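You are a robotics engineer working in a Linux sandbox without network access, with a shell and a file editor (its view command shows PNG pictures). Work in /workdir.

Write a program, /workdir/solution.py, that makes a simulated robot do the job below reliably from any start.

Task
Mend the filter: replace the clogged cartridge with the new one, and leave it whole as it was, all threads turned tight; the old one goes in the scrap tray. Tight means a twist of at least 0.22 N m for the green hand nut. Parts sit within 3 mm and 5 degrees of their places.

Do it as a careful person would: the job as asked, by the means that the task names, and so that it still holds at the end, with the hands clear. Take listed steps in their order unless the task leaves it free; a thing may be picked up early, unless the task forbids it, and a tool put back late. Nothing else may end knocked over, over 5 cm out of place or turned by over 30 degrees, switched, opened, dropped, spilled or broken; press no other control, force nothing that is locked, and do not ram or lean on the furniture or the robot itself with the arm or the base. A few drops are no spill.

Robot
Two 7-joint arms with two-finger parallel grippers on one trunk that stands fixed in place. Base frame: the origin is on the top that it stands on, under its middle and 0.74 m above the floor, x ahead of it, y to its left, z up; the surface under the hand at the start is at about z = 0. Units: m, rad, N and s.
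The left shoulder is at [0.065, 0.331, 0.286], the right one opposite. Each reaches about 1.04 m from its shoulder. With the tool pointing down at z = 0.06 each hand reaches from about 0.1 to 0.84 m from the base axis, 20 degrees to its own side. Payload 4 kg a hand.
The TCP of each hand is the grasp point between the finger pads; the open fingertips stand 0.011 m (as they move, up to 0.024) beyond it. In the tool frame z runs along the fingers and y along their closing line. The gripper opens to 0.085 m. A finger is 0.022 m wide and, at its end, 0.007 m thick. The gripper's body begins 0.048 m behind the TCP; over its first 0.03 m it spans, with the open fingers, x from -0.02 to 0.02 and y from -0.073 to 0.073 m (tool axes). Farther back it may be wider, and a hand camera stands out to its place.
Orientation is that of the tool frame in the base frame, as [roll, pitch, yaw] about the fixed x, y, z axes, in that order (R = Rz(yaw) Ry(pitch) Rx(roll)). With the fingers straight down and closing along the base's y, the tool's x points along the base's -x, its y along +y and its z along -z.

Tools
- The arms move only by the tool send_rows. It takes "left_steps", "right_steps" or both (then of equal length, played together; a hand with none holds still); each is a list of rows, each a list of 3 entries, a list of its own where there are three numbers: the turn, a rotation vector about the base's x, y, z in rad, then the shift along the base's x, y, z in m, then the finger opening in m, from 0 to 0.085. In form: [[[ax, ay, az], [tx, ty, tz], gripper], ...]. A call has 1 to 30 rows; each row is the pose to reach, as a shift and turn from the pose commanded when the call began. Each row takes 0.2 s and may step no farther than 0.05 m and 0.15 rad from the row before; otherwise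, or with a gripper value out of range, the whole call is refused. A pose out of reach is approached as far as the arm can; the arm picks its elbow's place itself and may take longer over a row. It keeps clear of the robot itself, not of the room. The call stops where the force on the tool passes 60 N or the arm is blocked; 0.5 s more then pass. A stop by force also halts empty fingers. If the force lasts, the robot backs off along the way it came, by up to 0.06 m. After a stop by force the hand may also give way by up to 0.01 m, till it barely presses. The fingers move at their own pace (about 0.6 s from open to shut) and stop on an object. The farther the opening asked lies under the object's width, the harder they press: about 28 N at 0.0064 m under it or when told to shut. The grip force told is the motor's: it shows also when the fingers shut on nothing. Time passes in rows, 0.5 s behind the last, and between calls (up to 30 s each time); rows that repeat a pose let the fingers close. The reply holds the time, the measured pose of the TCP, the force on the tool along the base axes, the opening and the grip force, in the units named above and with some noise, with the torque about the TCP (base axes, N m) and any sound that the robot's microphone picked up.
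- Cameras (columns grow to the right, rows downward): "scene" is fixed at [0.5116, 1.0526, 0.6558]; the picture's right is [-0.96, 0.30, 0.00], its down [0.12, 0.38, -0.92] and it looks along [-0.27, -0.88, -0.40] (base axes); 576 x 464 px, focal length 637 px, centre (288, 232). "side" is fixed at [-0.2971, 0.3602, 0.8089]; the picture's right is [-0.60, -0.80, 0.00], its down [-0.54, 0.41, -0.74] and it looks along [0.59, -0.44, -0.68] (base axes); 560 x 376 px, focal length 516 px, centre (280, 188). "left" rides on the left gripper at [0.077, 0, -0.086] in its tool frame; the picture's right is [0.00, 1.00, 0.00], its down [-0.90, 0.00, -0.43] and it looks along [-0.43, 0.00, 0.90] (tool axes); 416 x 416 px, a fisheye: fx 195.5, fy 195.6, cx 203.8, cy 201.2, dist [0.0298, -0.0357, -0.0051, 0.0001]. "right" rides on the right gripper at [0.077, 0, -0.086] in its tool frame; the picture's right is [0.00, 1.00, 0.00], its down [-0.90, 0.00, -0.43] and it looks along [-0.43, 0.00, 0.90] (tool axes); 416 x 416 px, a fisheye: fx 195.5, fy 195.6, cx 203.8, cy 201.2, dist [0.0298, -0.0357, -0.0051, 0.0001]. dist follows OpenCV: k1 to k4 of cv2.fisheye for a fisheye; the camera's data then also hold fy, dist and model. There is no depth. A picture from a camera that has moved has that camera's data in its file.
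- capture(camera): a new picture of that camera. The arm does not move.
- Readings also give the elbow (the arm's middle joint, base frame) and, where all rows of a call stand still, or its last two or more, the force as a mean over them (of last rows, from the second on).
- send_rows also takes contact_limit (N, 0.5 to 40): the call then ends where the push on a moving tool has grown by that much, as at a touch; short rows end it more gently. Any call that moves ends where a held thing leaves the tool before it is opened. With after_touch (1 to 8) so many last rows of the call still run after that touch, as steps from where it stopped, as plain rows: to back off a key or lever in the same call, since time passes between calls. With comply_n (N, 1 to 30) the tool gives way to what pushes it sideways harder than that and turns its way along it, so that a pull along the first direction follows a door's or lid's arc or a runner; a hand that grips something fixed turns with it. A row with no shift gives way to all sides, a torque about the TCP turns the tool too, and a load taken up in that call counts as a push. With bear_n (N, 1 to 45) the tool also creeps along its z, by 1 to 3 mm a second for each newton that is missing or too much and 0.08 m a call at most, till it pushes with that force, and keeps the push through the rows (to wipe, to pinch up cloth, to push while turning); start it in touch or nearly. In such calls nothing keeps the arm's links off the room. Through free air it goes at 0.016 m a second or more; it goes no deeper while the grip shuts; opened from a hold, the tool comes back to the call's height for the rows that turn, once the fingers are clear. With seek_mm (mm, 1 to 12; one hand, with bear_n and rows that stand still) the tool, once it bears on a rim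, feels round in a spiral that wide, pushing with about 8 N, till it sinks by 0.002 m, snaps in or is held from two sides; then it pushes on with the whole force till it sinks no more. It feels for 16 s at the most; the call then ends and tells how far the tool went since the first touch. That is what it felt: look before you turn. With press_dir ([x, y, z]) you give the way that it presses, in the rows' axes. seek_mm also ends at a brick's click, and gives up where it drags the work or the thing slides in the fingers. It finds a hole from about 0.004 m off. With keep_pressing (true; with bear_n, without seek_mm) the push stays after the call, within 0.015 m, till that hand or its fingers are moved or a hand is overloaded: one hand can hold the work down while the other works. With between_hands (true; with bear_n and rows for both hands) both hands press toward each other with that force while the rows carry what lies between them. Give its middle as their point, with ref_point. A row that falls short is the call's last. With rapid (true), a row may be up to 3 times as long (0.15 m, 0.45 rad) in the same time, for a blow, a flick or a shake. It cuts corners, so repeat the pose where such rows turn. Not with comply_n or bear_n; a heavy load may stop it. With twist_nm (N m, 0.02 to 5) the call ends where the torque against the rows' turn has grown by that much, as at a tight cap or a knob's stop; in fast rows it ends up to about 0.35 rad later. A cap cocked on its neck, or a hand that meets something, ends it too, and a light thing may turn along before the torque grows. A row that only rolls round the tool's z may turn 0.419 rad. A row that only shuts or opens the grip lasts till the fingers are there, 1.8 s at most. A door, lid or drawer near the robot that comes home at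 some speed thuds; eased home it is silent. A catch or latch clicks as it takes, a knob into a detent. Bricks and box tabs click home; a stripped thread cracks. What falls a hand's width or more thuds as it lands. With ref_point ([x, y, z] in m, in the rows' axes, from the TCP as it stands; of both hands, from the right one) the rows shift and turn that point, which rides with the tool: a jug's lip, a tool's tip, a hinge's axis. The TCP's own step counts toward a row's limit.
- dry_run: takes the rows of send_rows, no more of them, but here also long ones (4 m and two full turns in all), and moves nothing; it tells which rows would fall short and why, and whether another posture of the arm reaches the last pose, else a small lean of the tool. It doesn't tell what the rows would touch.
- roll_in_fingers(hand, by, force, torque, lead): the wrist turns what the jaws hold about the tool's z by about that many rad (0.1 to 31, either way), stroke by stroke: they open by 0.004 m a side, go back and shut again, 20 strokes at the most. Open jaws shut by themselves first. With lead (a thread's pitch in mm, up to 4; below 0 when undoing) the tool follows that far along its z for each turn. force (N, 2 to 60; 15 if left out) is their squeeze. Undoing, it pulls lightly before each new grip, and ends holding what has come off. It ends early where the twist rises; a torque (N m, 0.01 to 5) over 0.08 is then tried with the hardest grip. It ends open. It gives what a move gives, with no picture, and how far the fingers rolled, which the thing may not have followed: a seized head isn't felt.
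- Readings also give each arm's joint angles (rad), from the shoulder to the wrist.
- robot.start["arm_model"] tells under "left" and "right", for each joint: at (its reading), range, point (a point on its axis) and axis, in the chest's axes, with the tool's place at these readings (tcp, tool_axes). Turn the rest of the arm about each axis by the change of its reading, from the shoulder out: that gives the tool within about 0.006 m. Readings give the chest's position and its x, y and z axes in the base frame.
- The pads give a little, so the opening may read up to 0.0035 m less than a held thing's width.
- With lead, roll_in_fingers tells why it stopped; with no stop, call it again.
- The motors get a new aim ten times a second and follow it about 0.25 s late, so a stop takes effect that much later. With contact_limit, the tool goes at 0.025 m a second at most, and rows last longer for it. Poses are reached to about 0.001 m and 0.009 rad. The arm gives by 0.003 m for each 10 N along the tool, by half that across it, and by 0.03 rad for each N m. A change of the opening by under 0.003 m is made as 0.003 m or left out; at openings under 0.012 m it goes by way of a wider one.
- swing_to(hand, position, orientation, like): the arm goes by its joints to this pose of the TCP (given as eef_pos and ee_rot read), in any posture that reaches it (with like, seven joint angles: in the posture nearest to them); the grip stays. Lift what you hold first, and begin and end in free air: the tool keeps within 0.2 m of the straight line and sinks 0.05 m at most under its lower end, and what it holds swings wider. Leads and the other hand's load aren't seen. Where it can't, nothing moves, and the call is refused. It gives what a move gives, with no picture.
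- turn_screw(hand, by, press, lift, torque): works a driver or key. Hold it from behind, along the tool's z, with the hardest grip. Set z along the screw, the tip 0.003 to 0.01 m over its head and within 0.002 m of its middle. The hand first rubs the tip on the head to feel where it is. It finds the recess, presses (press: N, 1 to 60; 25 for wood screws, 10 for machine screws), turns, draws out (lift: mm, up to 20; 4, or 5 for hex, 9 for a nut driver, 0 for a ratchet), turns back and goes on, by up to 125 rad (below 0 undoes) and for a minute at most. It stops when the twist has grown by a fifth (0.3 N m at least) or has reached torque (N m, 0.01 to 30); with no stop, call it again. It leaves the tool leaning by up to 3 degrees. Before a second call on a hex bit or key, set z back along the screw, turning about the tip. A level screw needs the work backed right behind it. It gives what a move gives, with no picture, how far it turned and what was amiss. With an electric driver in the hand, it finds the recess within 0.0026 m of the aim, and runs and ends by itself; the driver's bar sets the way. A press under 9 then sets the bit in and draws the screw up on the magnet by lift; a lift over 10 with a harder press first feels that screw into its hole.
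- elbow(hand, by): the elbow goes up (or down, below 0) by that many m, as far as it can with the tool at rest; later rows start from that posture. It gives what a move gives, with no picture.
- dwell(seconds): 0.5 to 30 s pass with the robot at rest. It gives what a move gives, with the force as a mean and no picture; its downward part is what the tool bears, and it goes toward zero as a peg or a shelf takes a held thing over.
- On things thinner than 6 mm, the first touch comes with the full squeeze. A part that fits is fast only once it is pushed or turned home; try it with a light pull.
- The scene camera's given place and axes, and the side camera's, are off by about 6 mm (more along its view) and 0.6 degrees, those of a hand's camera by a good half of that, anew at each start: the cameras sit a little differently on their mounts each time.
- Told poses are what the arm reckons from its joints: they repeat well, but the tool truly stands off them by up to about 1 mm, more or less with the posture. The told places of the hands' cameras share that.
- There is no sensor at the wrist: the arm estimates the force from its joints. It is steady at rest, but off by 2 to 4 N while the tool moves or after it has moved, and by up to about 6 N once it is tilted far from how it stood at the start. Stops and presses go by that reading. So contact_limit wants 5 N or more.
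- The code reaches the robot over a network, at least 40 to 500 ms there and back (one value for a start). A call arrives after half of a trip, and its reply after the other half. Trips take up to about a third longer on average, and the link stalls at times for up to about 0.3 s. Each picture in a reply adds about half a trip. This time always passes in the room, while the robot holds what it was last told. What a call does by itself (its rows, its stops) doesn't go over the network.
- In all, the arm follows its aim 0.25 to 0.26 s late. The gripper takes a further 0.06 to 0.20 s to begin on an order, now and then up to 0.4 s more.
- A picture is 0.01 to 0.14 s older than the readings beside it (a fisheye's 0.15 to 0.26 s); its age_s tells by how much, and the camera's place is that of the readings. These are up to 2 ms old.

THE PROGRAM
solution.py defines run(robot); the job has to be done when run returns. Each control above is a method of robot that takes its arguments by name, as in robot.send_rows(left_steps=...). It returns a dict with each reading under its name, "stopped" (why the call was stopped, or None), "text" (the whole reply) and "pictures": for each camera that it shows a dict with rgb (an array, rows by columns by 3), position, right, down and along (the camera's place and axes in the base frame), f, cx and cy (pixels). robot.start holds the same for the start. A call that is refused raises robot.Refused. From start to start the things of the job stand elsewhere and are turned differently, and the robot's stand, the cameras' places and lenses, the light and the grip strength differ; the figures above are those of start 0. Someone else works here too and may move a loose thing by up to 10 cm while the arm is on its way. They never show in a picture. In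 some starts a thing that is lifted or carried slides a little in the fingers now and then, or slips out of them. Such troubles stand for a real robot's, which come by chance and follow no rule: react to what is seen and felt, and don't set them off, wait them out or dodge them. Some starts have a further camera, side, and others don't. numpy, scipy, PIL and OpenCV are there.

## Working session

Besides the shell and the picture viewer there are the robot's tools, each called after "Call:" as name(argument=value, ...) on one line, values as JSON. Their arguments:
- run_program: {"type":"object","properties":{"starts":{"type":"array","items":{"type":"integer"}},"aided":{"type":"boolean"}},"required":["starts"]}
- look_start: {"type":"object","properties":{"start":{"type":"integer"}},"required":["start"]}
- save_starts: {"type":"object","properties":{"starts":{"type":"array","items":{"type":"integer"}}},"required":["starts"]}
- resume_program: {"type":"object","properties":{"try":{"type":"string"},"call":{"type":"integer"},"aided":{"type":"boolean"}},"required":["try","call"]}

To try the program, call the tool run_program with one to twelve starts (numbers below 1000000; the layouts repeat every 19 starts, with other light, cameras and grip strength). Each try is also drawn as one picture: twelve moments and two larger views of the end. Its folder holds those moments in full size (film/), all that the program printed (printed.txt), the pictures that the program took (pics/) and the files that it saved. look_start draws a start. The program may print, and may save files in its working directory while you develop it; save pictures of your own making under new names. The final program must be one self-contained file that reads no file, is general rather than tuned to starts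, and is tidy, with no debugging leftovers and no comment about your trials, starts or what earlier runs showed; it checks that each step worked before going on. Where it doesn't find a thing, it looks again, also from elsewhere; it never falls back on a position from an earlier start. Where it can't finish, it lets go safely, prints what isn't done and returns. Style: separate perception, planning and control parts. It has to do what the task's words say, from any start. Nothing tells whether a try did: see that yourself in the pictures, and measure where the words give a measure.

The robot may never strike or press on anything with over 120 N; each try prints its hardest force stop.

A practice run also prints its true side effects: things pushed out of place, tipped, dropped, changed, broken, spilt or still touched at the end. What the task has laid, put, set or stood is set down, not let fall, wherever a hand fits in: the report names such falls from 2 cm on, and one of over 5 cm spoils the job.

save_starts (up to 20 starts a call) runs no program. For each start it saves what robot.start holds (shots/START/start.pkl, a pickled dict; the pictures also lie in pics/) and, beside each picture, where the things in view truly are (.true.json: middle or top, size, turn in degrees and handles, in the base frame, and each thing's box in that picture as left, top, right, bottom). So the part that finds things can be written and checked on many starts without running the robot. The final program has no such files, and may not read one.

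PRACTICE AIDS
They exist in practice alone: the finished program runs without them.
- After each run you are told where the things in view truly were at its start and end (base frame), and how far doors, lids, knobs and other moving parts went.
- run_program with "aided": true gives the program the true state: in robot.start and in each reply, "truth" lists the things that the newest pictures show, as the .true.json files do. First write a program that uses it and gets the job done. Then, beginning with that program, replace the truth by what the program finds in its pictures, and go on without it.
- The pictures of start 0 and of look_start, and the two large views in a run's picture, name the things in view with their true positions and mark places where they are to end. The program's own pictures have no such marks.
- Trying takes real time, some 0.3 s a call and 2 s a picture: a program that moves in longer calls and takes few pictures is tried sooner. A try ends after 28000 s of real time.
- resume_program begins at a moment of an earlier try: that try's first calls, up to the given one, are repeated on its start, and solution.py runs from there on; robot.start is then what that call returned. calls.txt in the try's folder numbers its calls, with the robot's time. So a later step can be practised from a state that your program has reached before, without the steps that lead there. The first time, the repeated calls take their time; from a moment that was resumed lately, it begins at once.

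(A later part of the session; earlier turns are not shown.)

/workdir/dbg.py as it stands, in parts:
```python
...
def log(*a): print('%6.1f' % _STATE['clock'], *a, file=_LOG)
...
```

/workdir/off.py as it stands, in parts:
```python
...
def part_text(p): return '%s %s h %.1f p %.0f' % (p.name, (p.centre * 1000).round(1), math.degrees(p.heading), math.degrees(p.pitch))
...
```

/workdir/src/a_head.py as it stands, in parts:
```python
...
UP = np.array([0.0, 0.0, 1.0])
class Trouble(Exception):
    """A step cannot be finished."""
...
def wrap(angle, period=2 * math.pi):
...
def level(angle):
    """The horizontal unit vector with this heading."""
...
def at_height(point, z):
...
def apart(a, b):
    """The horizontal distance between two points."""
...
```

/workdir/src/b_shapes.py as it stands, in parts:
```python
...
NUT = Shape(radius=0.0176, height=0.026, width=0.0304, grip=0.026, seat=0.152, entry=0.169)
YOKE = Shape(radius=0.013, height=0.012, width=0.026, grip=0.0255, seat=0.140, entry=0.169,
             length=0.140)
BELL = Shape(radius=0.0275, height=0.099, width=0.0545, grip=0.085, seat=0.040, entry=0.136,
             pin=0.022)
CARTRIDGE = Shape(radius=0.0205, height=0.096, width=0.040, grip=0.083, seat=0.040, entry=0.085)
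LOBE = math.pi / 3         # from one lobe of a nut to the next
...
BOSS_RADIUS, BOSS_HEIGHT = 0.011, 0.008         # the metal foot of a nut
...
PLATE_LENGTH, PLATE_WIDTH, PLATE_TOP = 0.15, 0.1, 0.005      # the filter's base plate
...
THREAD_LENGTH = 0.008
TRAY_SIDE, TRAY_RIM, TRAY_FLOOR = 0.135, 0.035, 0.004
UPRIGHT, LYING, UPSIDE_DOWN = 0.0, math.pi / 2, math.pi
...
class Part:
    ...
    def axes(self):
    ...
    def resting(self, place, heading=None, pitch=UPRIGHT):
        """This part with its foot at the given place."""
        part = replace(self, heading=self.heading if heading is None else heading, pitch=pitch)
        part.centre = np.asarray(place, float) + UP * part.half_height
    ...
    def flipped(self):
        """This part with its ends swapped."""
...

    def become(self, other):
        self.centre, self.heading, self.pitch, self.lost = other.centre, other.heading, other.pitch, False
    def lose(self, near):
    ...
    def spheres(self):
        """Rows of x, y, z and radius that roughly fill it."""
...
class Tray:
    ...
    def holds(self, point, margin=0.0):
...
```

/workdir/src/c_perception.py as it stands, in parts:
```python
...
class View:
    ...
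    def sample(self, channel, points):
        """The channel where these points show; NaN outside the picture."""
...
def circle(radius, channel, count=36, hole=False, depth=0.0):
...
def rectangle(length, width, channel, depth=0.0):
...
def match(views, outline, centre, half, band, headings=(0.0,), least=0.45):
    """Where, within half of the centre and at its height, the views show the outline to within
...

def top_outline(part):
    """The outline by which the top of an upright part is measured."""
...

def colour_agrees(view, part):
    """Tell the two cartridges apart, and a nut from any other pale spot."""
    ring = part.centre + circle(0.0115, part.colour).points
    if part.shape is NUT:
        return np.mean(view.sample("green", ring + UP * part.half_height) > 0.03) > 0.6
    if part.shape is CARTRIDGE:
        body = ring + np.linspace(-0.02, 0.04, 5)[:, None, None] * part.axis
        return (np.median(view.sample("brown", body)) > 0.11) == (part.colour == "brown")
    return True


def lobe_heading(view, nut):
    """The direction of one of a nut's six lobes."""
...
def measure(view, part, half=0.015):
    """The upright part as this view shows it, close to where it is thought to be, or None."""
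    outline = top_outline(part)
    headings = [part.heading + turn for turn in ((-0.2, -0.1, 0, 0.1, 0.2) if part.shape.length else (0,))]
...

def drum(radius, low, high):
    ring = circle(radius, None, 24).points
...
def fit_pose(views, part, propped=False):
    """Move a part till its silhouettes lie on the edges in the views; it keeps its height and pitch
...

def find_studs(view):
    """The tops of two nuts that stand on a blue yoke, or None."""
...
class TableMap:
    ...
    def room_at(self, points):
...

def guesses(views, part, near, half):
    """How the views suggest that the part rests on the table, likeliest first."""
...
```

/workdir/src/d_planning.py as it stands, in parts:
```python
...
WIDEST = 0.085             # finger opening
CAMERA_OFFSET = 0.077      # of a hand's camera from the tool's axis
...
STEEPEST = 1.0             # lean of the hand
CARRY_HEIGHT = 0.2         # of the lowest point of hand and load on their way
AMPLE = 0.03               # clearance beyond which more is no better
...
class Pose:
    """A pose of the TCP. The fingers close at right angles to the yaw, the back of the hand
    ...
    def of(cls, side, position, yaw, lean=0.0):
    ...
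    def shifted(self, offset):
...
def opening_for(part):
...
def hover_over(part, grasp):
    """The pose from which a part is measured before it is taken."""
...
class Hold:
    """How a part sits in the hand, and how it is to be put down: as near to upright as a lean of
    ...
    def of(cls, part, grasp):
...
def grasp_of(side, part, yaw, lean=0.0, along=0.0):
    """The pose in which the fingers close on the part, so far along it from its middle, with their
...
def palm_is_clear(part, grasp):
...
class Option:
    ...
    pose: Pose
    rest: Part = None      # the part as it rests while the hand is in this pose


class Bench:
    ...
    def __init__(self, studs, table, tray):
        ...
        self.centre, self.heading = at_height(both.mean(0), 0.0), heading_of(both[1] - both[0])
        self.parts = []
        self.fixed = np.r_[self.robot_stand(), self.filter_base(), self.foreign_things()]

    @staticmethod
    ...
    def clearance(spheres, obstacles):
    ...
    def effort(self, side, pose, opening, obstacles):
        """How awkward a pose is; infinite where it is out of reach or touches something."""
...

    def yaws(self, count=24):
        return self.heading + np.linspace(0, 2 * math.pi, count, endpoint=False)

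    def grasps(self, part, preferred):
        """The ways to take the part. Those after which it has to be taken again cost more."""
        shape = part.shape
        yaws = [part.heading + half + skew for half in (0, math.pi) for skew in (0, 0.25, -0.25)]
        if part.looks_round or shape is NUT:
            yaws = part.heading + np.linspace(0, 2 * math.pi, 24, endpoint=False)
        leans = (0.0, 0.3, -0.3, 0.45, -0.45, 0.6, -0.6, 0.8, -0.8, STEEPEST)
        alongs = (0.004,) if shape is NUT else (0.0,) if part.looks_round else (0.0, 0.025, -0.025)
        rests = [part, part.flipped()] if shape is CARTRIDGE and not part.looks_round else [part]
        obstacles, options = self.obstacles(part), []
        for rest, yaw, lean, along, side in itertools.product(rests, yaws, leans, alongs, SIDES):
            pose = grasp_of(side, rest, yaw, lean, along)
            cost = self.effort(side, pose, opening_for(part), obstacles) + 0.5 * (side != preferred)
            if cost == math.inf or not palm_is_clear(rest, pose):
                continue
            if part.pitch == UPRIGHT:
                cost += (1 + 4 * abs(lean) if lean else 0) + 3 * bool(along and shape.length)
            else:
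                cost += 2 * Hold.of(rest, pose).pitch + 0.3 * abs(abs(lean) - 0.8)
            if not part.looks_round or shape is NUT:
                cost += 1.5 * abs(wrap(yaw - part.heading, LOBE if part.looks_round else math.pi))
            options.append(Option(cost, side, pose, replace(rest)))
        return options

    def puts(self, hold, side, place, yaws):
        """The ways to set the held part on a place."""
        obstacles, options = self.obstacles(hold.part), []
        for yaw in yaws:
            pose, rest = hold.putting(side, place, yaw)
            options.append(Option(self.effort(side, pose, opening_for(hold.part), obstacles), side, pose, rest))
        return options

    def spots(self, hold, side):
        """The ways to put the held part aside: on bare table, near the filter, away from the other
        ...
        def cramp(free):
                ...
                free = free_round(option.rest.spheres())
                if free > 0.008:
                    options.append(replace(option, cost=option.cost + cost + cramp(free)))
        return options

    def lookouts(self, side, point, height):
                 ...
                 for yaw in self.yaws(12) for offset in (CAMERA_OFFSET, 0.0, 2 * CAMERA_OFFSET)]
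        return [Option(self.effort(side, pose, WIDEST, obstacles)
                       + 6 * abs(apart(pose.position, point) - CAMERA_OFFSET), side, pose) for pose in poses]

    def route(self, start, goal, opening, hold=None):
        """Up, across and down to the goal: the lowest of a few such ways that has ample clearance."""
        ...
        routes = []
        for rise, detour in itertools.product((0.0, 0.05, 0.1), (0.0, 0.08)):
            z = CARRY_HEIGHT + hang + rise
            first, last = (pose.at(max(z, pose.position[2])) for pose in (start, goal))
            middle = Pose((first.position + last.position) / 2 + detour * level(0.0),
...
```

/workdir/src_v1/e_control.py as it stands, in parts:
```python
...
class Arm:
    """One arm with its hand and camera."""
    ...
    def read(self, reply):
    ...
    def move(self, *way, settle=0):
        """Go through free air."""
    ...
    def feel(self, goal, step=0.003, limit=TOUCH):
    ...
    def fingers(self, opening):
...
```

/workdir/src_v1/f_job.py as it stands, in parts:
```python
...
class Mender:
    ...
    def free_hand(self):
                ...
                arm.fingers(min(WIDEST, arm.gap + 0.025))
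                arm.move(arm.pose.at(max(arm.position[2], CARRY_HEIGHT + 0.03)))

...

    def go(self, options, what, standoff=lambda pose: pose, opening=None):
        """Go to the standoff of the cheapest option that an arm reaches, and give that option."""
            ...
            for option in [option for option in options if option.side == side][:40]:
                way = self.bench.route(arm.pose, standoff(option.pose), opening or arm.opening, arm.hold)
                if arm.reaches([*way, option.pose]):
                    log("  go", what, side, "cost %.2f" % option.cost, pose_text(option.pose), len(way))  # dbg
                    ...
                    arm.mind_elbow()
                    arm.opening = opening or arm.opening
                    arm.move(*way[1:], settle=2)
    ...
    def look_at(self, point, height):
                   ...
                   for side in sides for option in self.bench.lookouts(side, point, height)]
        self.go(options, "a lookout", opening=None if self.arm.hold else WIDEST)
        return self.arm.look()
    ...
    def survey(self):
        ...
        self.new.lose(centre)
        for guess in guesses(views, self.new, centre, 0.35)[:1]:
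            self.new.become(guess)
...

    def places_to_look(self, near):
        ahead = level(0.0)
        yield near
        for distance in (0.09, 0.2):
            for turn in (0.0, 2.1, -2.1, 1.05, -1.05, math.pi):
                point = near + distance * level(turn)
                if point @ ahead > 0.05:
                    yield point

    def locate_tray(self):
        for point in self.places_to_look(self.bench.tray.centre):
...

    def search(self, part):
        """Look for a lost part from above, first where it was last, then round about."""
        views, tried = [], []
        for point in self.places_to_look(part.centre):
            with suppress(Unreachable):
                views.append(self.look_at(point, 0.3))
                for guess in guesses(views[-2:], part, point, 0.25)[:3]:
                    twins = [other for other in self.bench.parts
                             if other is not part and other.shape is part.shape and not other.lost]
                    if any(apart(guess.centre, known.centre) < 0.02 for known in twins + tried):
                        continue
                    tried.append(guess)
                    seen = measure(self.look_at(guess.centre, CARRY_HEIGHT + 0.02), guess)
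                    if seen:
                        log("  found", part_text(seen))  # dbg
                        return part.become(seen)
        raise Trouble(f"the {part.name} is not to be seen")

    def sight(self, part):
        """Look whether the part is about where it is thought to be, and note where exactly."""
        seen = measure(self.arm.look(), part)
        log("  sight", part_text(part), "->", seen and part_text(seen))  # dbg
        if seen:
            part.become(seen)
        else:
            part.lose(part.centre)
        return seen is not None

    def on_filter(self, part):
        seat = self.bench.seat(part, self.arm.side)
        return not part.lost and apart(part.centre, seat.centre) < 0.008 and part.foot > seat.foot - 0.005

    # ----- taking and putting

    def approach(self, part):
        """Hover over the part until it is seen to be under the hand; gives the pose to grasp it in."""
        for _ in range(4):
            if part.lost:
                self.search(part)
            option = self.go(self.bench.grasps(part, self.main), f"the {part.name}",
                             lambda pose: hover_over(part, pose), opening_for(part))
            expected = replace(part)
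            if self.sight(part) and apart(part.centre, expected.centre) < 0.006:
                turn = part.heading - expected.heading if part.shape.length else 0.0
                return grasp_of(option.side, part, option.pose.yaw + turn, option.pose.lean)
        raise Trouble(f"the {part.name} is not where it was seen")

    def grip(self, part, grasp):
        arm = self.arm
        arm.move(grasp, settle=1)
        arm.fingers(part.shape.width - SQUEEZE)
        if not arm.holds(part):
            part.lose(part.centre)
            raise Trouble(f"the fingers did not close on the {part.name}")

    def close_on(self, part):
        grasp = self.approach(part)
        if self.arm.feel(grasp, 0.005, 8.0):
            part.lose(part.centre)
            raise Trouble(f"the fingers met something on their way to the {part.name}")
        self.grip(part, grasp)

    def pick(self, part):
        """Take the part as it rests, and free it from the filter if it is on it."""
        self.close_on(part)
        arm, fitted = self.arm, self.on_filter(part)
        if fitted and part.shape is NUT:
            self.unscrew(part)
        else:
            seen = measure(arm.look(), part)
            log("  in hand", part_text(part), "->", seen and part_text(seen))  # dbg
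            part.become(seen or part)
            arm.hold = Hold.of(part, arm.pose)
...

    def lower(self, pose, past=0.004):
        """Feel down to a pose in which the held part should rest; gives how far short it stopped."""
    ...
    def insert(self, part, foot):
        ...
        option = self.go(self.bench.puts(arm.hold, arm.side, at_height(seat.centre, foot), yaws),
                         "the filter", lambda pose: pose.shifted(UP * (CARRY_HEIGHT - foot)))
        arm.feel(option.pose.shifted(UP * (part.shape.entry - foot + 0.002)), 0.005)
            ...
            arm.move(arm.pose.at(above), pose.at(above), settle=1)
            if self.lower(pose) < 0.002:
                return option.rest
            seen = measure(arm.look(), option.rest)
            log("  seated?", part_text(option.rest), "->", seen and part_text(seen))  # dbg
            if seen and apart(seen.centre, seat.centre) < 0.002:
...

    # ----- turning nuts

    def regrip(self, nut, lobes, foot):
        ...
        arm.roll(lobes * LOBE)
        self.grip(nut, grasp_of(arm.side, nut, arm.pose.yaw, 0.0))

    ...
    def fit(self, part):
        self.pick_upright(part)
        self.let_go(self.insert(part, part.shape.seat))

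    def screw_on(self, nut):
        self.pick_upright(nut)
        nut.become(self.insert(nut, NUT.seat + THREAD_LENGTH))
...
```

```bash
cd /workdir && python - <<'E'
p='src/c_perception.py'; s=open(p).read()
# ---- guesses: one pitch at a time
old=s[s.index('def guesses('):]
new='''def guesses(views, part, pitch, near, half):
    """Where the views suggest that the part rests with this pitch, with its foot as high as the
    point that it is near: a list of (share of its outline that shows, part), best first."""
    shape, headings, band = part.shape, np.radians(range(0, 180, 6)), 0.005
    if shape is YOKE:
        outline, height, band = top_outline(part), shape.height, 0.007
    elif pitch == UPRIGHT:
        outline, height, headings = circle(shape.radius, part.colour, 54), shape.height, (0.0,)
        if shape is CARTRIDGE:
            outline += top_outline(part)
    elif shape is NUT:
        outline, height = rectangle(shape.height - BOSS_HEIGHT, 2 * shape.radius, part.colour), shape.radius
    else:
        outline, height, band = rectangle(shape.height, 2 * shape.radius, part.colour), shape.radius, 0.007
    return [(share, part.resting(at_height(place, near[2]), heading, pitch))
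            for share, place, heading in match(views, outline, near + height * UP, half, band, headings, 0.55)]


def recognise(views, guess):
    """How the part rests about the guessed place, as two close views show it, or None."""
    shape, foot = guess.shape, at_height(guess.centre, guess.foot)
    if guess.looks_round and shape is not NUT:
        first, second = (measure(view, guess) for view in views)
        return first if first and second and apart(first.centre, second.centre) < 0.005 else None
    if shape is NUT:
        rests = [guess.resting(foot, 0.0, pitch) for pitch in (UPRIGHT, UPSIDE_DOWN)]
        rests += [guess.resting(foot, turn * math.pi / 4, LYING) for turn in range(8)]
    else:
        rests = [guess.resting(foot + shift * guess.line, guess.heading + turn, guess.pitch)
                 for shift in (0.0, 0.012, -0.012) for turn in ((0.0, math.pi) if shape.pin else (0.0,))]
    fits = [fit_pose(views, rest) for rest in rests]
    if max(share for share, _ in fits) < 0.85:
        props = [(0.005, 0.0), (0.03, 0.0)] + [(0.02, 0.45), (0.02, -0.45)] * (shape is not NUT)
        for rest, (lift, tilt) in itertools.product(rests, props):
            share, part = fit_pose(views, replace(rest, centre=rest.centre + lift * UP, pitch=rest.pitch + tilt), True)
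            if guess.foot - 0.01 < part.foot < guess.foot + 0.05:
                fits.append((share - 0.1, part.straightened()))
    share, part = max(fits, key=lambda fit: fit[0])
    log("      recognise %.2f" % share, part_text(part))  # dbg
    if part.pitch == UPRIGHT:
        part = measure(views[0], part) or part
    return part if share > 0.55 and colour_agrees(views[0], part) else None
'''
s=s.replace(old,new)
s=s.replace('''    """The upright part as this view shows it, close to where it is thought to be, or None."""
''','''    """The part as this view shows it, close to how it is thought to rest, or None."""
    if part.pitch != UPRIGHT:
        share, seen = fit_pose([view], part)
        log("      pose %.2f" % share)  # dbg
        return seen if share > 0.5 else None
''')
old=s[s.index('def colour_agrees('):s.index('def lobe_heading(')]
new='''def colour_agrees(view, part):
    """Tell the two cartridges apart, and an upright nut from any other pale spot."""
    ring = part.centre + circle(0.0115, part.colour).points @ part.axes.T
    if part.shape is NUT and part.pitch == UPRIGHT:
        return np.mean(view.sample("green", ring + UP * part.half_height) > 0.03) > 0.6
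    if part.shape is CARTRIDGE:
        body = ring + np.linspace(-0.02, 0.04, 5)[:, None, None] * part.axis
        return (np.median(view.sample("brown", body)) > 0.11) == (part.colour == "brown")
    return True


'''
s=s.replace(old,new)
# order: pose fit before measure
a=s.index('def drum('); b=s.index('def find_studs('); block=s[a:b]; s=s[:a]+s[b:]
s=s.replace('def top_outline(',block+'def top_outline(')
open(p,'w').write(s)

p='src/b_shapes.py'; s=open(p).read()
s=s.replace('''    def become(self, other):''','''    def straightened(self):
        """This part with its pitch from 0 to pi, and rounded to a quarter turn if it is near one."""
        pitch = wrap(self.pitch)
        quarter = round(abs(pitch) / LYING) * LYING
        near = abs(abs(pitch) - quarter) < (0.3 if self.shape is NUT else 0.1)
        return replace(self, heading=self.heading + math.pi * (pitch < 0), pitch=quarter if near else abs(pitch))

    def become(self, other):''')
open(p,'w').write(s)

p='src/d_planning.py'; s=open(p).read()
s=s.replace('''    rest: Part = None      # the part as it rests while the hand is in this pose''','''    rest: Part = None      # the part as it rests while the hand is in this pose
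    opening: float = None  # of the fingers on the way there, if they are empty''')
s=s.replace('''        self.parts = []
''','''        self.parts = []
        self.failures = []     # poses in which a grasp has failed
''')
s=s.replace('''    def yaws(self, count=24):''','''    def on_filter(self, part):
        seat = self.seat(part, "left")
        return (not part.lost and part.pitch == UPRIGHT and apart(part.centre, seat.centre) < 0.008
                and part.foot > seat.foot - 0.005)

    def stands_free(self, part):
        """Whether the part stands on the bare table and touches nothing."""
        return part.pitch == UPRIGHT and abs(part.foot) < 0.001 and self.clearance(
            part.spheres(), self.obstacles(part)) > 0

    def ground(self, point):
        """The height of what a thing at this point rests on."""
        along, across = (abs((point - self.centre) @ level(self.heading + turn)) for turn in (0, math.pi / 2))
        if along < PLATE_LENGTH / 2 and across < PLATE_WIDTH / 2:
            return PLATE_TOP
        return TRAY_FLOOR if self.tray.holds(point) else 0.0

    def in_sight(self, part, eye):
        """Whether nothing that is known stands between the eye and the part."""
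        ray = np.linspace(at_height(part.centre, part.top), eye, 40)
        return self.clearance(np.c_[ray, np.full(len(ray), 0.002)], self.obstacles()) > 0

    def yaws(self, count=24):''')
old=s[s.index('    def grasps(self'):s.index('    def puts(self')]
new='''    def grasps(self, part, preferred):
        """The ways to take the part, also with the fingers less wide and less deep where it is cramped."""
        shape, fitted = part.shape, self.on_filter(part)
        yaws = [part.heading + half + skew for half in (0, math.pi) for skew in ((0,) if fitted else (0, 0.25, -0.25))]
        if part.looks_round or shape is NUT:
            yaws = part.heading + np.linspace(0, 2 * math.pi, 24, endpoint=False)
        leans = (0.0,) if fitted else (0.0, 0.3, -0.3, 0.45, -0.45, 0.6, -0.6, 0.8, -0.8, STEEPEST)
        alongs = (0.0,) if fitted or part.looks_round else (0.004,) if shape is NUT else (0.0, 0.025, -0.025)
        rests = [part, part.flipped()] if shape is CARTRIDGE and not part.looks_round else [part]
        obstacles, options = self.obstacles(part), []
        for rest, yaw, lean, along, side in itertools.product(rests, yaws, leans, alongs, SIDES):
            for snug in (0.0, 0.005):
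                pose, opening = grasp_of(side, rest, yaw, lean, along).shifted(snug * UP), opening_for(part) - 2 * snug
                cost = self.effort(side, pose, opening, obstacles)
                if cost < math.inf and palm_is_clear(rest, pose):
                    cost += self.drawback(rest, pose, along) + 0.5 * (side != preferred) + 4 * bool(snug)
                    options.append(Option(cost, side, pose, replace(rest), opening))
                    break
        return options

    def drawback(self, part, grasp, along):
        """The cost of a grasp after which the part has to be taken again, of one that is askew to
        its sides, and of one like those that have failed."""
        if part.pitch == UPRIGHT:
            cost = (1 + 4 * abs(grasp.lean) if grasp.lean else 0) + 3 * bool(along)
        else:
            cost = 2 * Hold.of(part, grasp).pitch + 0.3 * abs(abs(grasp.lean) - 0.8)
        if part.shape is NUT or not part.looks_round:
            cost += 1.5 * abs(wrap(grasp.yaw - part.heading, LOBE if part.looks_round else math.pi))
        return cost + 2 * sum(np.linalg.norm(failed.position - grasp.position) < 0.02
                              and np.linalg.norm(failed.axes - grasp.axes) < 0.6 for failed in self.failures)

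'''
s=s.replace(old,new)
s=s.replace('''                if free > 0.008:
                    options.append(replace(option, cost=option.cost + cost + cramp(free)))
        return options
''','''                if free > 0.008 and option.cost < math.inf:
                    option.cost += cost + cramp(free) + min(3.0, self.righting(option.rest, obstacles))
                    options.append(option)
        return options

    def righting(self, part, obstacles):
        """How awkward it is to take a part that lies, so as to stand it up."""
        if part.pitch != LYING:
            return 0.0
        along = max(0.004, part.shape.height / 2 - 0.025)
        return min(self.effort(side, grasp_of(side, part, part.heading + turn, lean, along), opening_for(part), obstacles)
                   for side in SIDES for turn, lean in ((0.0, 0.8), (math.pi, -0.6)))
''')
s=s.replace('''        return [Option(self.effort(side, pose, WIDEST, obstacles)
                       + 6 * abs(apart(pose.position, point) - CAMERA_OFFSET), side, pose) for pose in poses]''','''        return [Option(self.effort(side, pose, WIDEST, obstacles)
                       + 12 * abs(apart(pose.position, point) - CAMERA_OFFSET), side, pose, opening=WIDEST)
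                for pose in poses]''')
s=s.replace('''        for rise, detour in itertools.product((0.0, 0.05, 0.1), (0.0, 0.08)):
            z = CARRY_HEIGHT + hang + rise
''','''        for height, detour in itertools.product(CARRY_HEIGHTS if hold else CARRY_HEIGHTS[3:], (0.0, 0.08)):
            z = height + hang
''')
s=s.replace("CARRY_HEIGHT = 0.2         # of the lowest point of hand and load on their way","CARRY_HEIGHTS = (0.135, 0.16, 0.18, 0.2, 0.25, 0.3)      # of the lowest point of hand and load")
open(p,'w').write(s)

p='src/f_job.py'; s=open(p).read()
s=s.replace("CARRY_HEIGHT + 0.03","0.23")
s=s.replace('''    def go(self, options, what, standoff=lambda pose: pose, opening=None):''','''    def go(self, options, what, standoff=lambda pose: pose):''')
s=s.replace('''                way = self.bench.route(arm.pose, standoff(option.pose), opening or arm.opening, arm.hold)
''','''                opening = arm.opening if arm.hold else option.opening
                way = self.bench.route(arm.pose, standoff(option.pose), opening, arm.hold)
''').replace("arm.opening = opening or arm.opening","arm.opening = opening")
s=s.replace('''self.go(options, "a lookout", opening=None if self.arm.hold else WIDEST)''','''self.go(options, "a lookout")''')
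s=s.replace('''        for guess in guesses(views, self.new, centre, 0.35)[:1]:''','''        for _, guess in guesses(views, self.new, UPRIGHT, self.bench.centre, 0.35)[:1]:''')
old=s[s.index('    def places_to_look('):s.index('    def locate_tray(')]
new='''    def places_to_look(self, near):
        yield at_height(near, 0.0)
        for distance, turn in itertools.product((0.12, 0.27), (0.0, 2.1, -2.1, 1.05, -1.05, math.pi)):
            point = at_height(near, 0.0) + distance * level(turn)
            if point[0] > 0.05 or self.bench.table.room_at(point) > 0.03:
                yield point

'''
s=s.replace(old,new)
old=s[s.index('    def search('):s.index('    def sight(')]
new='''    def search(self, part):
        """Look for a lost part from above, first where it was last, then round about: on the filter
        and on the table, upright and toppled. Have a close look at the likeliest finds."""
        seat, tried = self.bench.seat(part, self.arm.side), []
        areas = [(at_height(seat.centre, seat.foot + THREAD_LENGTH * (part.shape is NUT)), 0.06)]
        pitches = [UPRIGHT] if part.shape is YOKE else [UPRIGHT, LYING]
        for point in self.places_to_look(part.centre):
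            with suppress(Unreachable):
                view = self.look_at(point, 0.3)
                found = [entry for pitch, area in itertools.product(pitches, [*areas, (point, 0.35)])
                         for entry in guesses([view], part, pitch, *area) if self.bench.in_sight(entry[1], view.eye)]
                looks = len(tried) + 2
                for share, guess in sorted(found, key=lambda entry: -entry[0]):
                    if len(tried) < looks and not any(np.linalg.norm(guess.centre - other.centre) < 0.01 for other in tried):
                        tried.append(guess)
                        log("  guess %.2f" % share, part_text(guess))  # dbg
                        if self.inspect(part, guess):
                            return
        raise Trouble(f"the {part.name} is not to be seen")

    def inspect(self, part, guess):
        """Look at a find from two sides; True if it is the part."""
        foot = at_height(guess.centre, max(guess.foot, self.bench.ground(guess.centre)))
        with suppress(Unreachable):
            views = [self.look_at(foot + [0.02, aside, 0.0], max(0.17, guess.top + 0.07)) for aside in (0.055, -0.055)]
            seen = recognise(views, guess.resting(foot, guess.heading, guess.pitch))
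            if seen and all(np.linalg.norm(seen.centre - other.centre) > 0.02 for other in self.bench.parts
                            if other.shape is part.shape and not other.lost):
                log("  found", part_text(seen))  # dbg
                part.become(seen)
        return not part.lost

'''
s=s.replace(old,new)
old=s[s.index('    def on_filter('):s.index('    def lower(')]
new='''    # ----- taking and putting

    def approach(self, part):
        """Hover over the part until it is seen to be under the hand; gives the pose to grasp it in."""
        for _ in range(4):
            if part.lost:
                self.search(part)
            option = self.go(self.bench.grasps(part, self.main), f"the {part.name}", lambda pose: hover_over(part, pose))
            part.become(option.rest)
            if not self.sight(part):
                self.bench.failures.append(option.pose)
            elif apart(part.centre, option.rest.centre) < 0.006:
                turn = 0.0 if part.looks_round else part.heading - option.rest.heading
                return replace(option.pose.shifted(part.centre - option.rest.centre), yaw=option.pose.yaw + turn)
        raise Trouble(f"the {part.name} is not where it was seen")

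    def grip(self, part, grasp):
        arm = self.arm
        arm.move(grasp, settle=1)
        arm.fingers(part.shape.width - SQUEEZE)
        if not arm.holds(part):
            self.miss(part, grasp, "did not close on")

    def miss(self, part, grasp, how):
        self.bench.failures.append(grasp)
        part.lose(part.centre)
        raise Trouble(f"the fingers {how} the {part.name}")

    def close_on(self, part):
        grasp = self.approach(part)
        if self.arm.feel(grasp, 0.005, 8.0):
            self.miss(part, grasp, "met something on their way to")
        self.grip(part, grasp)

    def pick(self, part):
        """Take the part as it rests, and free it from the filter if it is on it. True if it is then
        held so squarely that it can be fitted."""
        self.close_on(part)
        arm, fitted = self.arm, self.bench.on_filter(part)
        aside = (part.centre + UP * (part.shape.grip - part.half_height) - arm.position) @ arm.axes
        square = fitted or (self.bench.stands_free(part) and abs(arm.pose.lean) < 0.1 and np.all(abs(aside) < 0.004))
        if fitted and part.shape is NUT:
            self.unscrew(part)
        else:
            part.centre = part.centre - aside[1] * at_height(arm.axes[:, 1], 0.0)
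            seen = self.seen_in_hand(part) if square else None
            log("  in hand", part_text(part), "->", seen and part_text(seen))  # dbg
            part.become(seen or part)
            arm.hold = Hold.of(part, arm.pose)
        if fitted and arm.feel(arm.pose.shifted(UP * max(0.002, part.shape.entry + 0.005 - part.foot)), 0.005, 15.0):
            arm.hold = None
            part.lose(part.centre)
            raise Trouble(f"the {part.name} sticks")
        return square

    def seen_in_hand(self, part):
        """The top of the bell is too much in the hand's shadow to be measured there."""
        return None if part.shape is BELL else measure(self.arm.look(), part)

    def pick_upright(self, part):
        """Take the part upright and straight from above; stand it on a better spot first if need be."""
        for _ in range(5):
            if self.pick(part):
                return
            self.put_aside()
        raise Trouble(f"the {part.name} cannot be taken upright")

'''
s=s.replace(old,new)
s=s.replace("lambda pose: pose.shifted(UP * (CARRY_HEIGHT - foot)))","lambda pose: pose.shifted(UP * (part.shape.entry + 0.02 - foot)))")
s=s.replace('''            if self.lower(pose) < 0.002:
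                return option.rest
            seen = measure(arm.look(), option.rest)
''','''            short = self.lower(pose)
            if short < 0.002:
                return option.rest
            if part.shape is BELL and short < 0.012:
                self.centre_over_seat(part, seat)
                return option.rest
            seen = self.seen_in_hand(option.rest)
''')
s=s.replace('''    # ----- turning nuts
''','''    def centre_over_seat(self, part, seat):
        """Grip the part that stands on the rim of its seat from two sides in turn, so that it sinks
        in when it is let go."""
        arm = self.arm
        hold, arm.hold = arm.hold, None
        part.become(seat)
        between_studs = arm.pose.yaw - wrap(arm.pose.yaw - seat.heading, math.pi)
        for turn in (math.pi / 4, -math.pi / 4):
            arm.fingers(opening_for(part))
            self.grip(part, Pose(at_height(seat.centre, arm.position[2]), between_studs + turn))
        arm.hold = hold

    # ----- turning nuts
''')
s=s.replace('''        self.let_go(self.insert(part, part.shape.seat))
''','''        self.let_go(self.insert(part, part.shape.seat))
        if part.lost or apart(part.centre, self.bench.seat(part, self.arm.side).centre) > 0.0025:
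            raise Trouble(f"the {part.name} is not seen in its seat")
''')
s=s.replace("grasp_of(arm.side, nut, arm.pose.yaw, 0.0)","grasp_of(arm.side, nut, arm.pose.yaw)")
open(p,'w').write(s)
E
grep -n "CARRY_HEIGHT\b" src/*.py; python t14.py | awk '{print}' | cut -c1-130 | grep -E "^53|^48|^45|^40"
```

```text
40 right nut t   0 [ 255. -120.   17.] n 253 0.93 left [ 255. -120.   30.] yaw 85 lean 0 -> pitch 0 1.0s
40 left nut  t  90 [267.  66.  15.] n 156 4.05 left [259.  65.  27.] yaw 191 lean 17 -> pitch 90 0.8s
40 yoke      t   2 [208. -13.  42.] n 89 1.41 left [208. -13.  62.] yaw 104 lean 0 -> pitch 0 0.5s
40 bell      t  90 [544.  29.  28.] n 0 [] 0.6s
40 clogged c t   0 [139.  20.  88.] n 28 0.37 left [139.  20. 123.] yaw 65 lean 0 -> pitch 0 0.1s
40 new cartr t  90 [283.  73.  20.] n 66 1.64 left [293.  46.  26.] yaw 122 lean -34 -> pitch 0 1.2s
45 right nut t  90 [311.  36.  15.] n 37 5.73 left [310.  39.  27.] yaw 181 lean 17 -> pitch 90 1.0s
45 left nut  t 180 [316. 287.  13.] n 125 3.61 left [311. 299.  26.] yaw 110 lean 46 -> pitch 90 0.7s
45 yoke      t   0 [ 374. -182.    6.] n 179 0.02 left [ 374. -182.   26.] yaw 147 lean 0 -> pitch 0 0.7s
45 bell      t  90 [ 80. -45.  28.] n 3 4.58 left [ 70. -68.  28.] yaw 81 lean -26 -> pitch 90 0.5s
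45 clogged c t   0 [189. -31.  88.] n 28 0.31 left [189. -31. 123.] yaw 117 lean 0 -> pitch 0 0.1s
45 new cartr t  90 [277. 162.  20.] n 182 0.65 right [297. 156.  26.] yaw 342 lean -34 -> pitch 0 1.3s
48 right nut t   0 [ 152. -146.   13.] n 183 0.05 left [ 152. -146.   26.] yaw 116 lean 0 -> pitch 0 0.7s
48 left nut  t 180 [ 44. 104.  13.] n 115 3.88 left [ 59. 112.  24.] yaw 28 lean 57 -> pitch 90 0.8s
48 yoke      t   0 [67. 23.  6.] n 5 7.45 right [70. 49. 28.] yaw 264 lean -26 -> pitch 0 0.2s
48 bell      t  90 [216. 181.  28.] n 171 0.63 left [193. 172.  28.] yaw 199 lean 46 -> pitch 0 0.9s
48 clogged c t  90 [297.  53.  20.] n 354 1.31 left [307.  25.  26.] yaw 109 lean -34 -> pitch 0 1.6s
48 new cartr t   0 [213. 287.  48.] n 164 0.50 right [213. 287.  83.] yaw 251 lean 0 -> pitch 0 0.5s
53 right nut t   0 [ 162. -178.   13.] n 167 0.33 left [ 162. -178.   26.] yaw 164 lean 0 -> pitch 0 0.8s
53 left nut  t 164 [125.  10.  17.] n 2 5.10 right [124.  23.  30.] yaw 273 lean -46 -> pitch 90 1.0s
53 yoke      t  59 [ 119. -159.   14.] n 129 0.74 left [ 119. -159.   34.] yaw 6 lean 0 -> pitch 0 0.8s
53 bell      t   0 [189. -30.  90.] n 24 0.90 left [189. -30. 126.] yaw 131 lean 0 -> pitch 0 0.1s
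```

```bash
cd /workdir && python - <<'E'
p='src/b_shapes.py'; s=open(p).read()
s=s.replace("heading=self.heading if heading is None else heading, pitch=pitch)","heading=self.heading if heading is None else heading, pitch=pitch, lost=False)")
open(p,'w').write(s)
p='src/d_planning.py'; s=open(p).read()
s=s.replace("        return self.clearance(np.c_[ray, np.full(len(ray), 0.002)], self.obstacles()) > 0","        return self.on_filter(part) or self.clearance(np.c_[ray, np.full(len(ray), 0.002)], self.obstacles()) > 0")
open(p,'w').write(s)
E
cat > hooks/drop.py <<'E'
import random as _random
_DROP = {'rows': None}
_rows = Arm.rows; _reaches = Arm.reaches
def _drop_rows(self, poses, position, axes):
    rows = _rows(self, poses, position, axes)
    if self.hold and _DROP['rows'] is not None and not _DROP.get('dry') and _DROP.get('part') is self.hold.part:
        for k, row in enumerate(rows):
            _DROP['rows'] -= 1
            if _DROP['rows'] < 0:
                rows = rows[:k + 2]
                for row in rows[k:]: row[2] = min(0.085, self.hold.part.shape.width + 0.022)
                _DROP['rows'] = None; log('HOOK drops', self.hold.part.name)
                return rows + [rows[-1]] * 4
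    return rows
def _dry(self, way):
    _DROP['dry'] = True
    try: return _reaches(self, way)
    finally: _DROP['dry'] = False
Arm.rows = _drop_rows; Arm.reaches = _dry
E
cat > hooks/stress.py <<'E'
_persist = Mender.persist
def _stress(self, step, part):
    name = step.__name__
    if name == 'survey': _random.seed(float(self.arms['left'].position.sum() + self.arms['right'].position.sum()) + _SEED)
    if name in ('take_off', 'scrap', 'fit', 'screw_on') and _random.random() < _SHARE:
        slow = 0 if name in ('fit', 'screw_on') else {NUT: 3, YOKE: 7, BELL: 20, CARTRIDGE: 10}[part.shape]
        _DROP.update(part=part, rows=_random.randint(max(1, slow - 3), slow + 14))
    try: return _persist(self, step, part)
    finally: _DROP['rows'] = None
Mender.persist = _stress
_SEED, _SHARE = 1, 1.0
E
python build.py debug hooks/drop.py hooks/stress.py
```

```text
debug 1619 lines
```

Call:
run_program(starts=[40,41,43,44,45,55], aided=true)

```text
start 40: the program ran to its end; ended at 1052 s after 696 calls; force stops 0; side effects: none; picture: runs/016_start40/film.png
truly, at the start (base frame, m): new cartridge middle [0.228, 0.16, 0.048], turned -36.0 degrees; filter bell middle [0.139, 0.02, 0.101], turned -90.0 degrees; clamp yoke middle [0.139, 0.02, 0.146], turned -90.0 degrees; green hand nut middle [0.139, 0.076, 0.165], turned -90.0 degrees; green hand nut middle [0.139, -0.036, 0.165], turned -90.0 degrees; scrap tray top [0.269, -0.095, 0.004], turned 89.0 degrees; filter leaflet middle [0.428, 0.256, 0.133], turned -86.0 degrees; scrap tray middle [0.269, -0.095, 0.018], turned -91.0 degrees
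truly, at the end (base frame, m): new cartridge middle [0.228, 0.16, 0.048], turned -36.0 degrees; filter bell middle [0.139, 0.02, 0.101], turned -90.0 degrees; clamp yoke middle [0.139, 0.02, 0.146], turned -90.0 degrees; green hand nut middle [0.139, 0.076, 0.165], turned -90.0 degrees; green hand nut middle [0.546, 0.107, 0.015], turned 5.0 degrees; scrap tray top [0.269, -0.095, 0.004], turned 89.0 degrees
Trouble: the right nut slipped out of the fingers.
Trouble: the right arm did not get where it was sent (None).
Trouble: the right arm did not get where it was sent (None).
Trouble: the right arm did not get where it was sent (stopped in row 14 (right hand): the arm was blocked (hand on something outside); the commanded pose is now the measured one).
Trouble: the right arm did not get where it was sent (stopped in row 17 (right hand): the arm was blocked (hand on something outside); the commanded pose is now the measured one).
Trouble: the right arm did not get where it was sent (stopped in row 20 (right hand): the arm was blocked (hand on something outside); the commanded pose is now the measured one).
Not done: take off the right nut; take off the left nut; take off the yoke; take off the bell; scrap the clogged cartridge; fit the new cartridge; fit the bell; fit the yoke; screw on the right nut; screw on the left nut; check that the right nut is tight; check that the left nut is tight; check that the clogged cartridge is in the tray.

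start 41: the program ran to its end; ended at 673 s after 384 calls; force stops 0; side effects: none; picture: runs/016_start41/film.png
truly, at the start (base frame, m): new cartridge middle [0.284, 0.1, 0.048], turned 138.0 degrees; filter bell middle [0.189, -0.03, 0.101], turned -90.0 degrees; clamp yoke middle [0.189, -0.03, 0.146], turned -90.0 degrees; green hand nut middle [0.189, 0.026, 0.165], turned -90.0 degrees; green hand nut middle [0.189, -0.086, 0.165], turned -90.0 degrees; scrap tray top [0.34, -0.118, 0.004], turned 57.0 degrees; filter leaflet middle [0.472, 0.208, 0.133], turned -87.0 degrees; scrap tray middle [0.34, -0.118, 0.018], turned -123.0 degrees
truly, at the end (base frame, m): new cartridge middle [0.284, 0.1, 0.048], turned 138.0 degrees; filter bell middle [0.189, -0.03, 0.101], turned -90.0 degrees; clamp yoke middle [0.189, -0.03, 0.146], turned -90.0 degrees; green hand nut middle [0.069, -0.185, 0.013], turned -30.0 degrees; green hand nut middle [0.185, -0.229, 0.015], turned 46.0 degrees; scrap tray top [0.34, -0.118, 0.004], turned 57.0 degrees
Trouble: the right nut slipped out of the fingers.
Trouble: the left nut slipped out of the fingers.
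Trouble: the yoke slipped out of the fingers.
Trouble: no hand gets to a free spot.
Trouble: no hand gets to a free spot.
Trouble: no hand gets to a free spot.
Trouble: no hand gets to a free spot.
Trouble: no hand gets to a free spot.
Not done: take off the yoke; take off the bell; scrap the clogged cartridge; fit the new cartridge; fit the bell; fit the yoke; screw on the right nut; screw on the left nut; check that the right nut is tight; check that the left nut is tight; check that the clogged cartridge is in the tray.

start 43: the program ran to its end; ended at 2214 s after 1612 calls; force stops 0; side effects: none; picture: runs/016_start43/film.png
truly, at the start (base frame, m): new cartridge middle [0.192, 0.224, 0.048], turned -124.0 degrees; filter bell middle [0.189, -0.03, 0.101], turned -90.0 degrees; clamp yoke middle [0.189, -0.03, 0.146], turned -90.0 degrees; green hand nut middle [0.189, 0.026, 0.165], turned -90.0 degrees; green hand nut middle [0.189, -0.086, 0.165], turned -90.0 degrees; scrap tray top [0.211, -0.273, 0.004], turned 87.0 degrees; filter leaflet middle [0.424, 0.251, 0.133], turned -87.0 degrees; scrap tray middle [0.211, -0.273, 0.018], turned -93.0 degrees
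truly, at the end (base frame, m): new cartridge middle [0.192, 0.224, 0.048], turned -124.0 degrees; filter bell middle [0.618, -0.064, 0.028], turned -179.0 degrees; clamp yoke middle [0.44, -0.106, 0.006], turned -45.0 degrees; green hand nut middle [0.063, -0.194, 0.013], turned 151.0 degrees; green hand nut middle [0.354, -0.105, 0.013], turned -16.0 degrees; clogged cartridge middle [0.189, -0.03, 0.088], turned -90.0 degrees; scrap tray top [0.211, -0.273, 0.004], turned 87.0 degrees
truly, parts that move: mailer right inner wall turns from 90 (shut) to 0 (open) degrees: 0 at the start, 0 to 0 on the way, 0 at the end; mailer right wall top turns from 90 (shut) to 0 (open) degrees: 0 at the start, 0 to 0 on the way, 0 at the end; mailer right front ear turns from 90 (shut) to 0 (open) degrees: -0 at the start, -0 to -0 on the way, -0 at the end; mailer right lid wing turns from 90 (shut) to 0 (open) degrees: 0 at the start, 0 to 0 on the way, 0 at the end; mailer back wall turns from 90 (shut) to 0 (open) degrees: -0 at the start, -0 to -0 on the way, -0 at the end; mailer lid turns from 90 (shut) to 0 (open) degrees: -0 at the start, -0 to -0 on the way, -0 at the end; mailer tuck flap turns from 90 (shut) to 0 (open) degrees: -0 at the start, -0 to -0 on the way, -0 at the end; mailer right outer wall turns from 90 (shut) to 0 (open) degrees: -0 at the start, -0 to -0 on the way, -0 at the end
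Trouble: the right nut slipped out of the fingers.
Trouble: the left nut slipped out of the fingers.
Trouble: the yoke slipped out of the fingers.
Trouble: the bell slipped out of the fingers.
Trouble: the bell is not to be seen.
Trouble: the bell is not to be seen.
Trouble: the bell is not to be seen.
Trouble: the bell is not to be seen.
Trouble: the bell is not to be seen.
Not done: take off the bell; scrap the clogged cartridge; fit the new cartridge; fit the bell; fit the yoke; screw on the right nut; screw on the left nut; check that the right nut is tight; check that the left nut is tight; check that the clogged cartridge is in the tray.

start 44: the program ran to its end; ended at 1204 s after 755 calls; force stops 0; side effects: fh old was dropped, not set down; picture: runs/016_start44/film.png
truly, at the start (base frame, m): new cartridge middle [0.321, 0.137, 0.048], turned 69.0 degrees; filter bell middle [0.189, 0.07, 0.101], turned -90.0 degrees; clamp yoke middle [0.189, 0.07, 0.146], turned -90.0 degrees; green hand nut middle [0.189, 0.126, 0.165], turned -90.0 degrees; green hand nut middle [0.189, 0.014, 0.165], turned -90.0 degrees; scrap tray top [0.206, -0.124, 0.004], turned 97.0 degrees; filter leaflet middle [0.522, 0.199, 0.133], turned -94.0 degrees
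truly, at the end (base frame, m): 
truly, parts that move: mailer right inner wall turns from 90 (shut) to 0 (open) degrees: 0 at the start, 0 to 0 on the way, 0 at the end; mailer right lid wing turns from 90 (shut) to 0 (open) degrees: 0 at the start, 0 to 0 on the way, 0 at the end; mailer right wall top turns from 90 (shut) to 0 (open) degrees: 0 at the start, 0 to 0 on the way, 0 at the end; mailer right back ear turns from 90 (shut) to 0 (open) degrees: 0 at the start, 0 to 0 on the way, 0 at the end
Trouble: the right nut slipped out of the fingers.
Trouble: the fingers met something on their way to the right nut.
Trouble: the left nut slipped out of the fingers.
Trouble: the yoke slipped out of the fingers.
Trouble: the fingers met something on their way to the yoke.
Trouble: the fingers met something on their way to the yoke.
Trouble: the bell slipped out of the fingers.
Trouble: the clogged cartridge slipped out of the fingers.
Trouble: the new cartridge slipped out of the fingers.
Trouble: the bell slipped out of the fingers.
Trouble: the yoke slipped out of the fingers.
Trouble: the fingers did not close on the right nut.
Trouble: the fingers met something on their way to the right nut.
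Trouble: the fingers met something on their way to the right nut.
Trouble: the fingers did not close on the right nut.
Trouble: the fingers met something on their way to the right nut.
Trouble: the fingers met something on their way to the right nut.
Not done: screw on the right nut; screw on the left nut; check that the right nut is tight; check that the left nut is tight; check that the clogged cartridge is in the tray.

start 45: the program ran to its end; ended at 2781 s after 1534 calls; force stops 0; side effects: fh old was dropped, not set down; fh yoke was dropped, not set down; fh bell was dropped, not set down; picture: runs/016_start45/film.png
truly, at the start (base frame, m): new cartridge middle [0.186, 0.186, 0.048], turned -166.0 degrees; filter bell middle [0.189, -0.03, 0.101], turned -90.0 degrees; clamp yoke middle [0.189, -0.03, 0.146], turned -90.0 degrees; green hand nut middle [0.189, 0.026, 0.165], turned -90.0 degrees; green hand nut middle [0.189, -0.086, 0.165], turned -90.0 degrees; scrap tray top [0.211, -0.225, 0.004], turned 68.0 degrees; filter leaflet middle [0.46, 0.198, 0.133], turned -98.0 degrees; scrap tray middle [0.211, -0.225, 0.018], turned -112.0 degrees
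truly, at the end (base frame, m): new cartridge middle [0.189, -0.031, 0.088], turned 172.0 degrees; filter bell middle [0.19, -0.03, 0.101], turned 22.0 degrees; clamp yoke middle [0.115, 0.03, 0.032], turned 101.0 degrees; green hand nut middle [0.064, -0.141, 0.013], turned 45.0 degrees; green hand nut middle [0.331, -0.225, 0.013], turned 38.0 degrees; clogged cartridge middle [0.213, -0.228, 0.052], turned 30.0 degrees; scrap tray top [0.212, -0.226, 0.004], turned 68.0 degrees
truly, parts that move: mailer right inner wall turns from 90 (shut) to 0 (open) degrees: 0 at the start, 0 to 0 on the way, 0 at the end; mailer right wall top turns from 90 (shut) to 0 (open) degrees: 0 at the start, 0 to 0 on the way, 0 at the end; mailer right outer wall turns from 90 (shut) to 0 (open) degrees: -0 at the start, -0 to -0 on the way, -0 at the end; mailer right back ear turns from 90 (shut) to 0 (open) degrees: 0 at the start, 0 to 0 on the way, 0 at the end; mailer right front ear turns from 90 (shut) to 0 (open) degrees: -0 at the start, -0 to -0 on the way, -0 at the end; mailer right lid wing turns from 90 (shut) to 0 (open) degrees: 0 at the start, 0 to 0 on the way, 0 at the end
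Trouble: the right nut slipped out of the fingers.
Trouble: the left nut slipped out of the fingers.
Trouble: the yoke slipped out of the fingers.
Trouble: the fingers met something on their way to the yoke.
Trouble: the fingers met something on their way to the yoke.
Trouble: the fingers met something on their way to the yoke.
Trouble: the bell slipped out of the fingers.
Trouble: the clogged cartridge slipped out of the fingers.
Trouble: the new cartridge slipped out of the fingers.
Trouble: the bell slipped out of the fingers.
Trouble: the yoke slipped out of the fingers.
Trouble: the yoke is not to be seen.
Trouble: the yoke is not to be seen.
Trouble: the yoke is not to be seen.
Trouble: the yoke is not to be seen.
Trouble: the yoke is not to be seen.
Not done: fit the yoke; screw on the right nut; screw on the left nut; check that the right nut is tight; check that the left nut is tight; check that the clogged cartridge is in the tray.

start 55: the program ran to its end; ended at 712 s after 453 calls; force stops 0; side effects: none; picture: runs/016_start55/film.png
truly, at the start (base frame, m): new cartridge middle [0.135, -0.212, 0.048], turned 41.0 degrees; filter bell middle [0.111, -0.07, 0.101], turned 90.0 degrees; clamp yoke middle [0.111, -0.07, 0.146], turned 90.0 degrees; green hand nut middle [0.111, -0.126, 0.165], turned 90.0 degrees; green hand nut middle [0.111, -0.014, 0.165], turned 90.0 degrees; scrap tray top [0.199, 0.096, 0.004], turned -115.0 degrees; label middle [0.155, -0.575, 0.075], turned 90.0 degrees
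truly, at the end (base frame, m): new cartridge middle [0.135, -0.212, 0.048], turned 41.0 degrees; filter bell middle [-0.002, 0.093, 0.028], turned 80.0 degrees; clamp yoke middle [0.306, -0.01, 0.006], turned 90.0 degrees; green hand nut middle [0.262, -0.086, 0.013], turned 134.0 degrees; green hand nut middle [0.061, 0.174, 0.013], turned -30.0 degrees; clogged cartridge middle [0.111, -0.07, 0.088], turned 90.0 degrees; scrap tray top [0.199, 0.096, 0.004], turned -115.0 degrees
Trouble: the right nut slipped out of the fingers.
Trouble: the left nut slipped out of the fingers.
Trouble: the yoke slipped out of the fingers.
Trouble: the yoke slipped out of the fingers.
Trouble: the bell slipped out of the fingers.
Trouble: the fingers met something on their way to the bell.
Trouble: the left arm refused a move: it found no way there; nothing moved.
Trouble: no hand gets to the bell.
Trouble: no hand gets to the bell.
Trouble: no hand gets to the bell.
Not done: take off the bell; scrap the clogged cartridge; fit the new cartridge; fit the bell; fit the yoke; screw on the right nut; screw on the left nut; check that the right nut is tight; check that the left nut is tight; check that the clogged cartridge is in the tray.
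```

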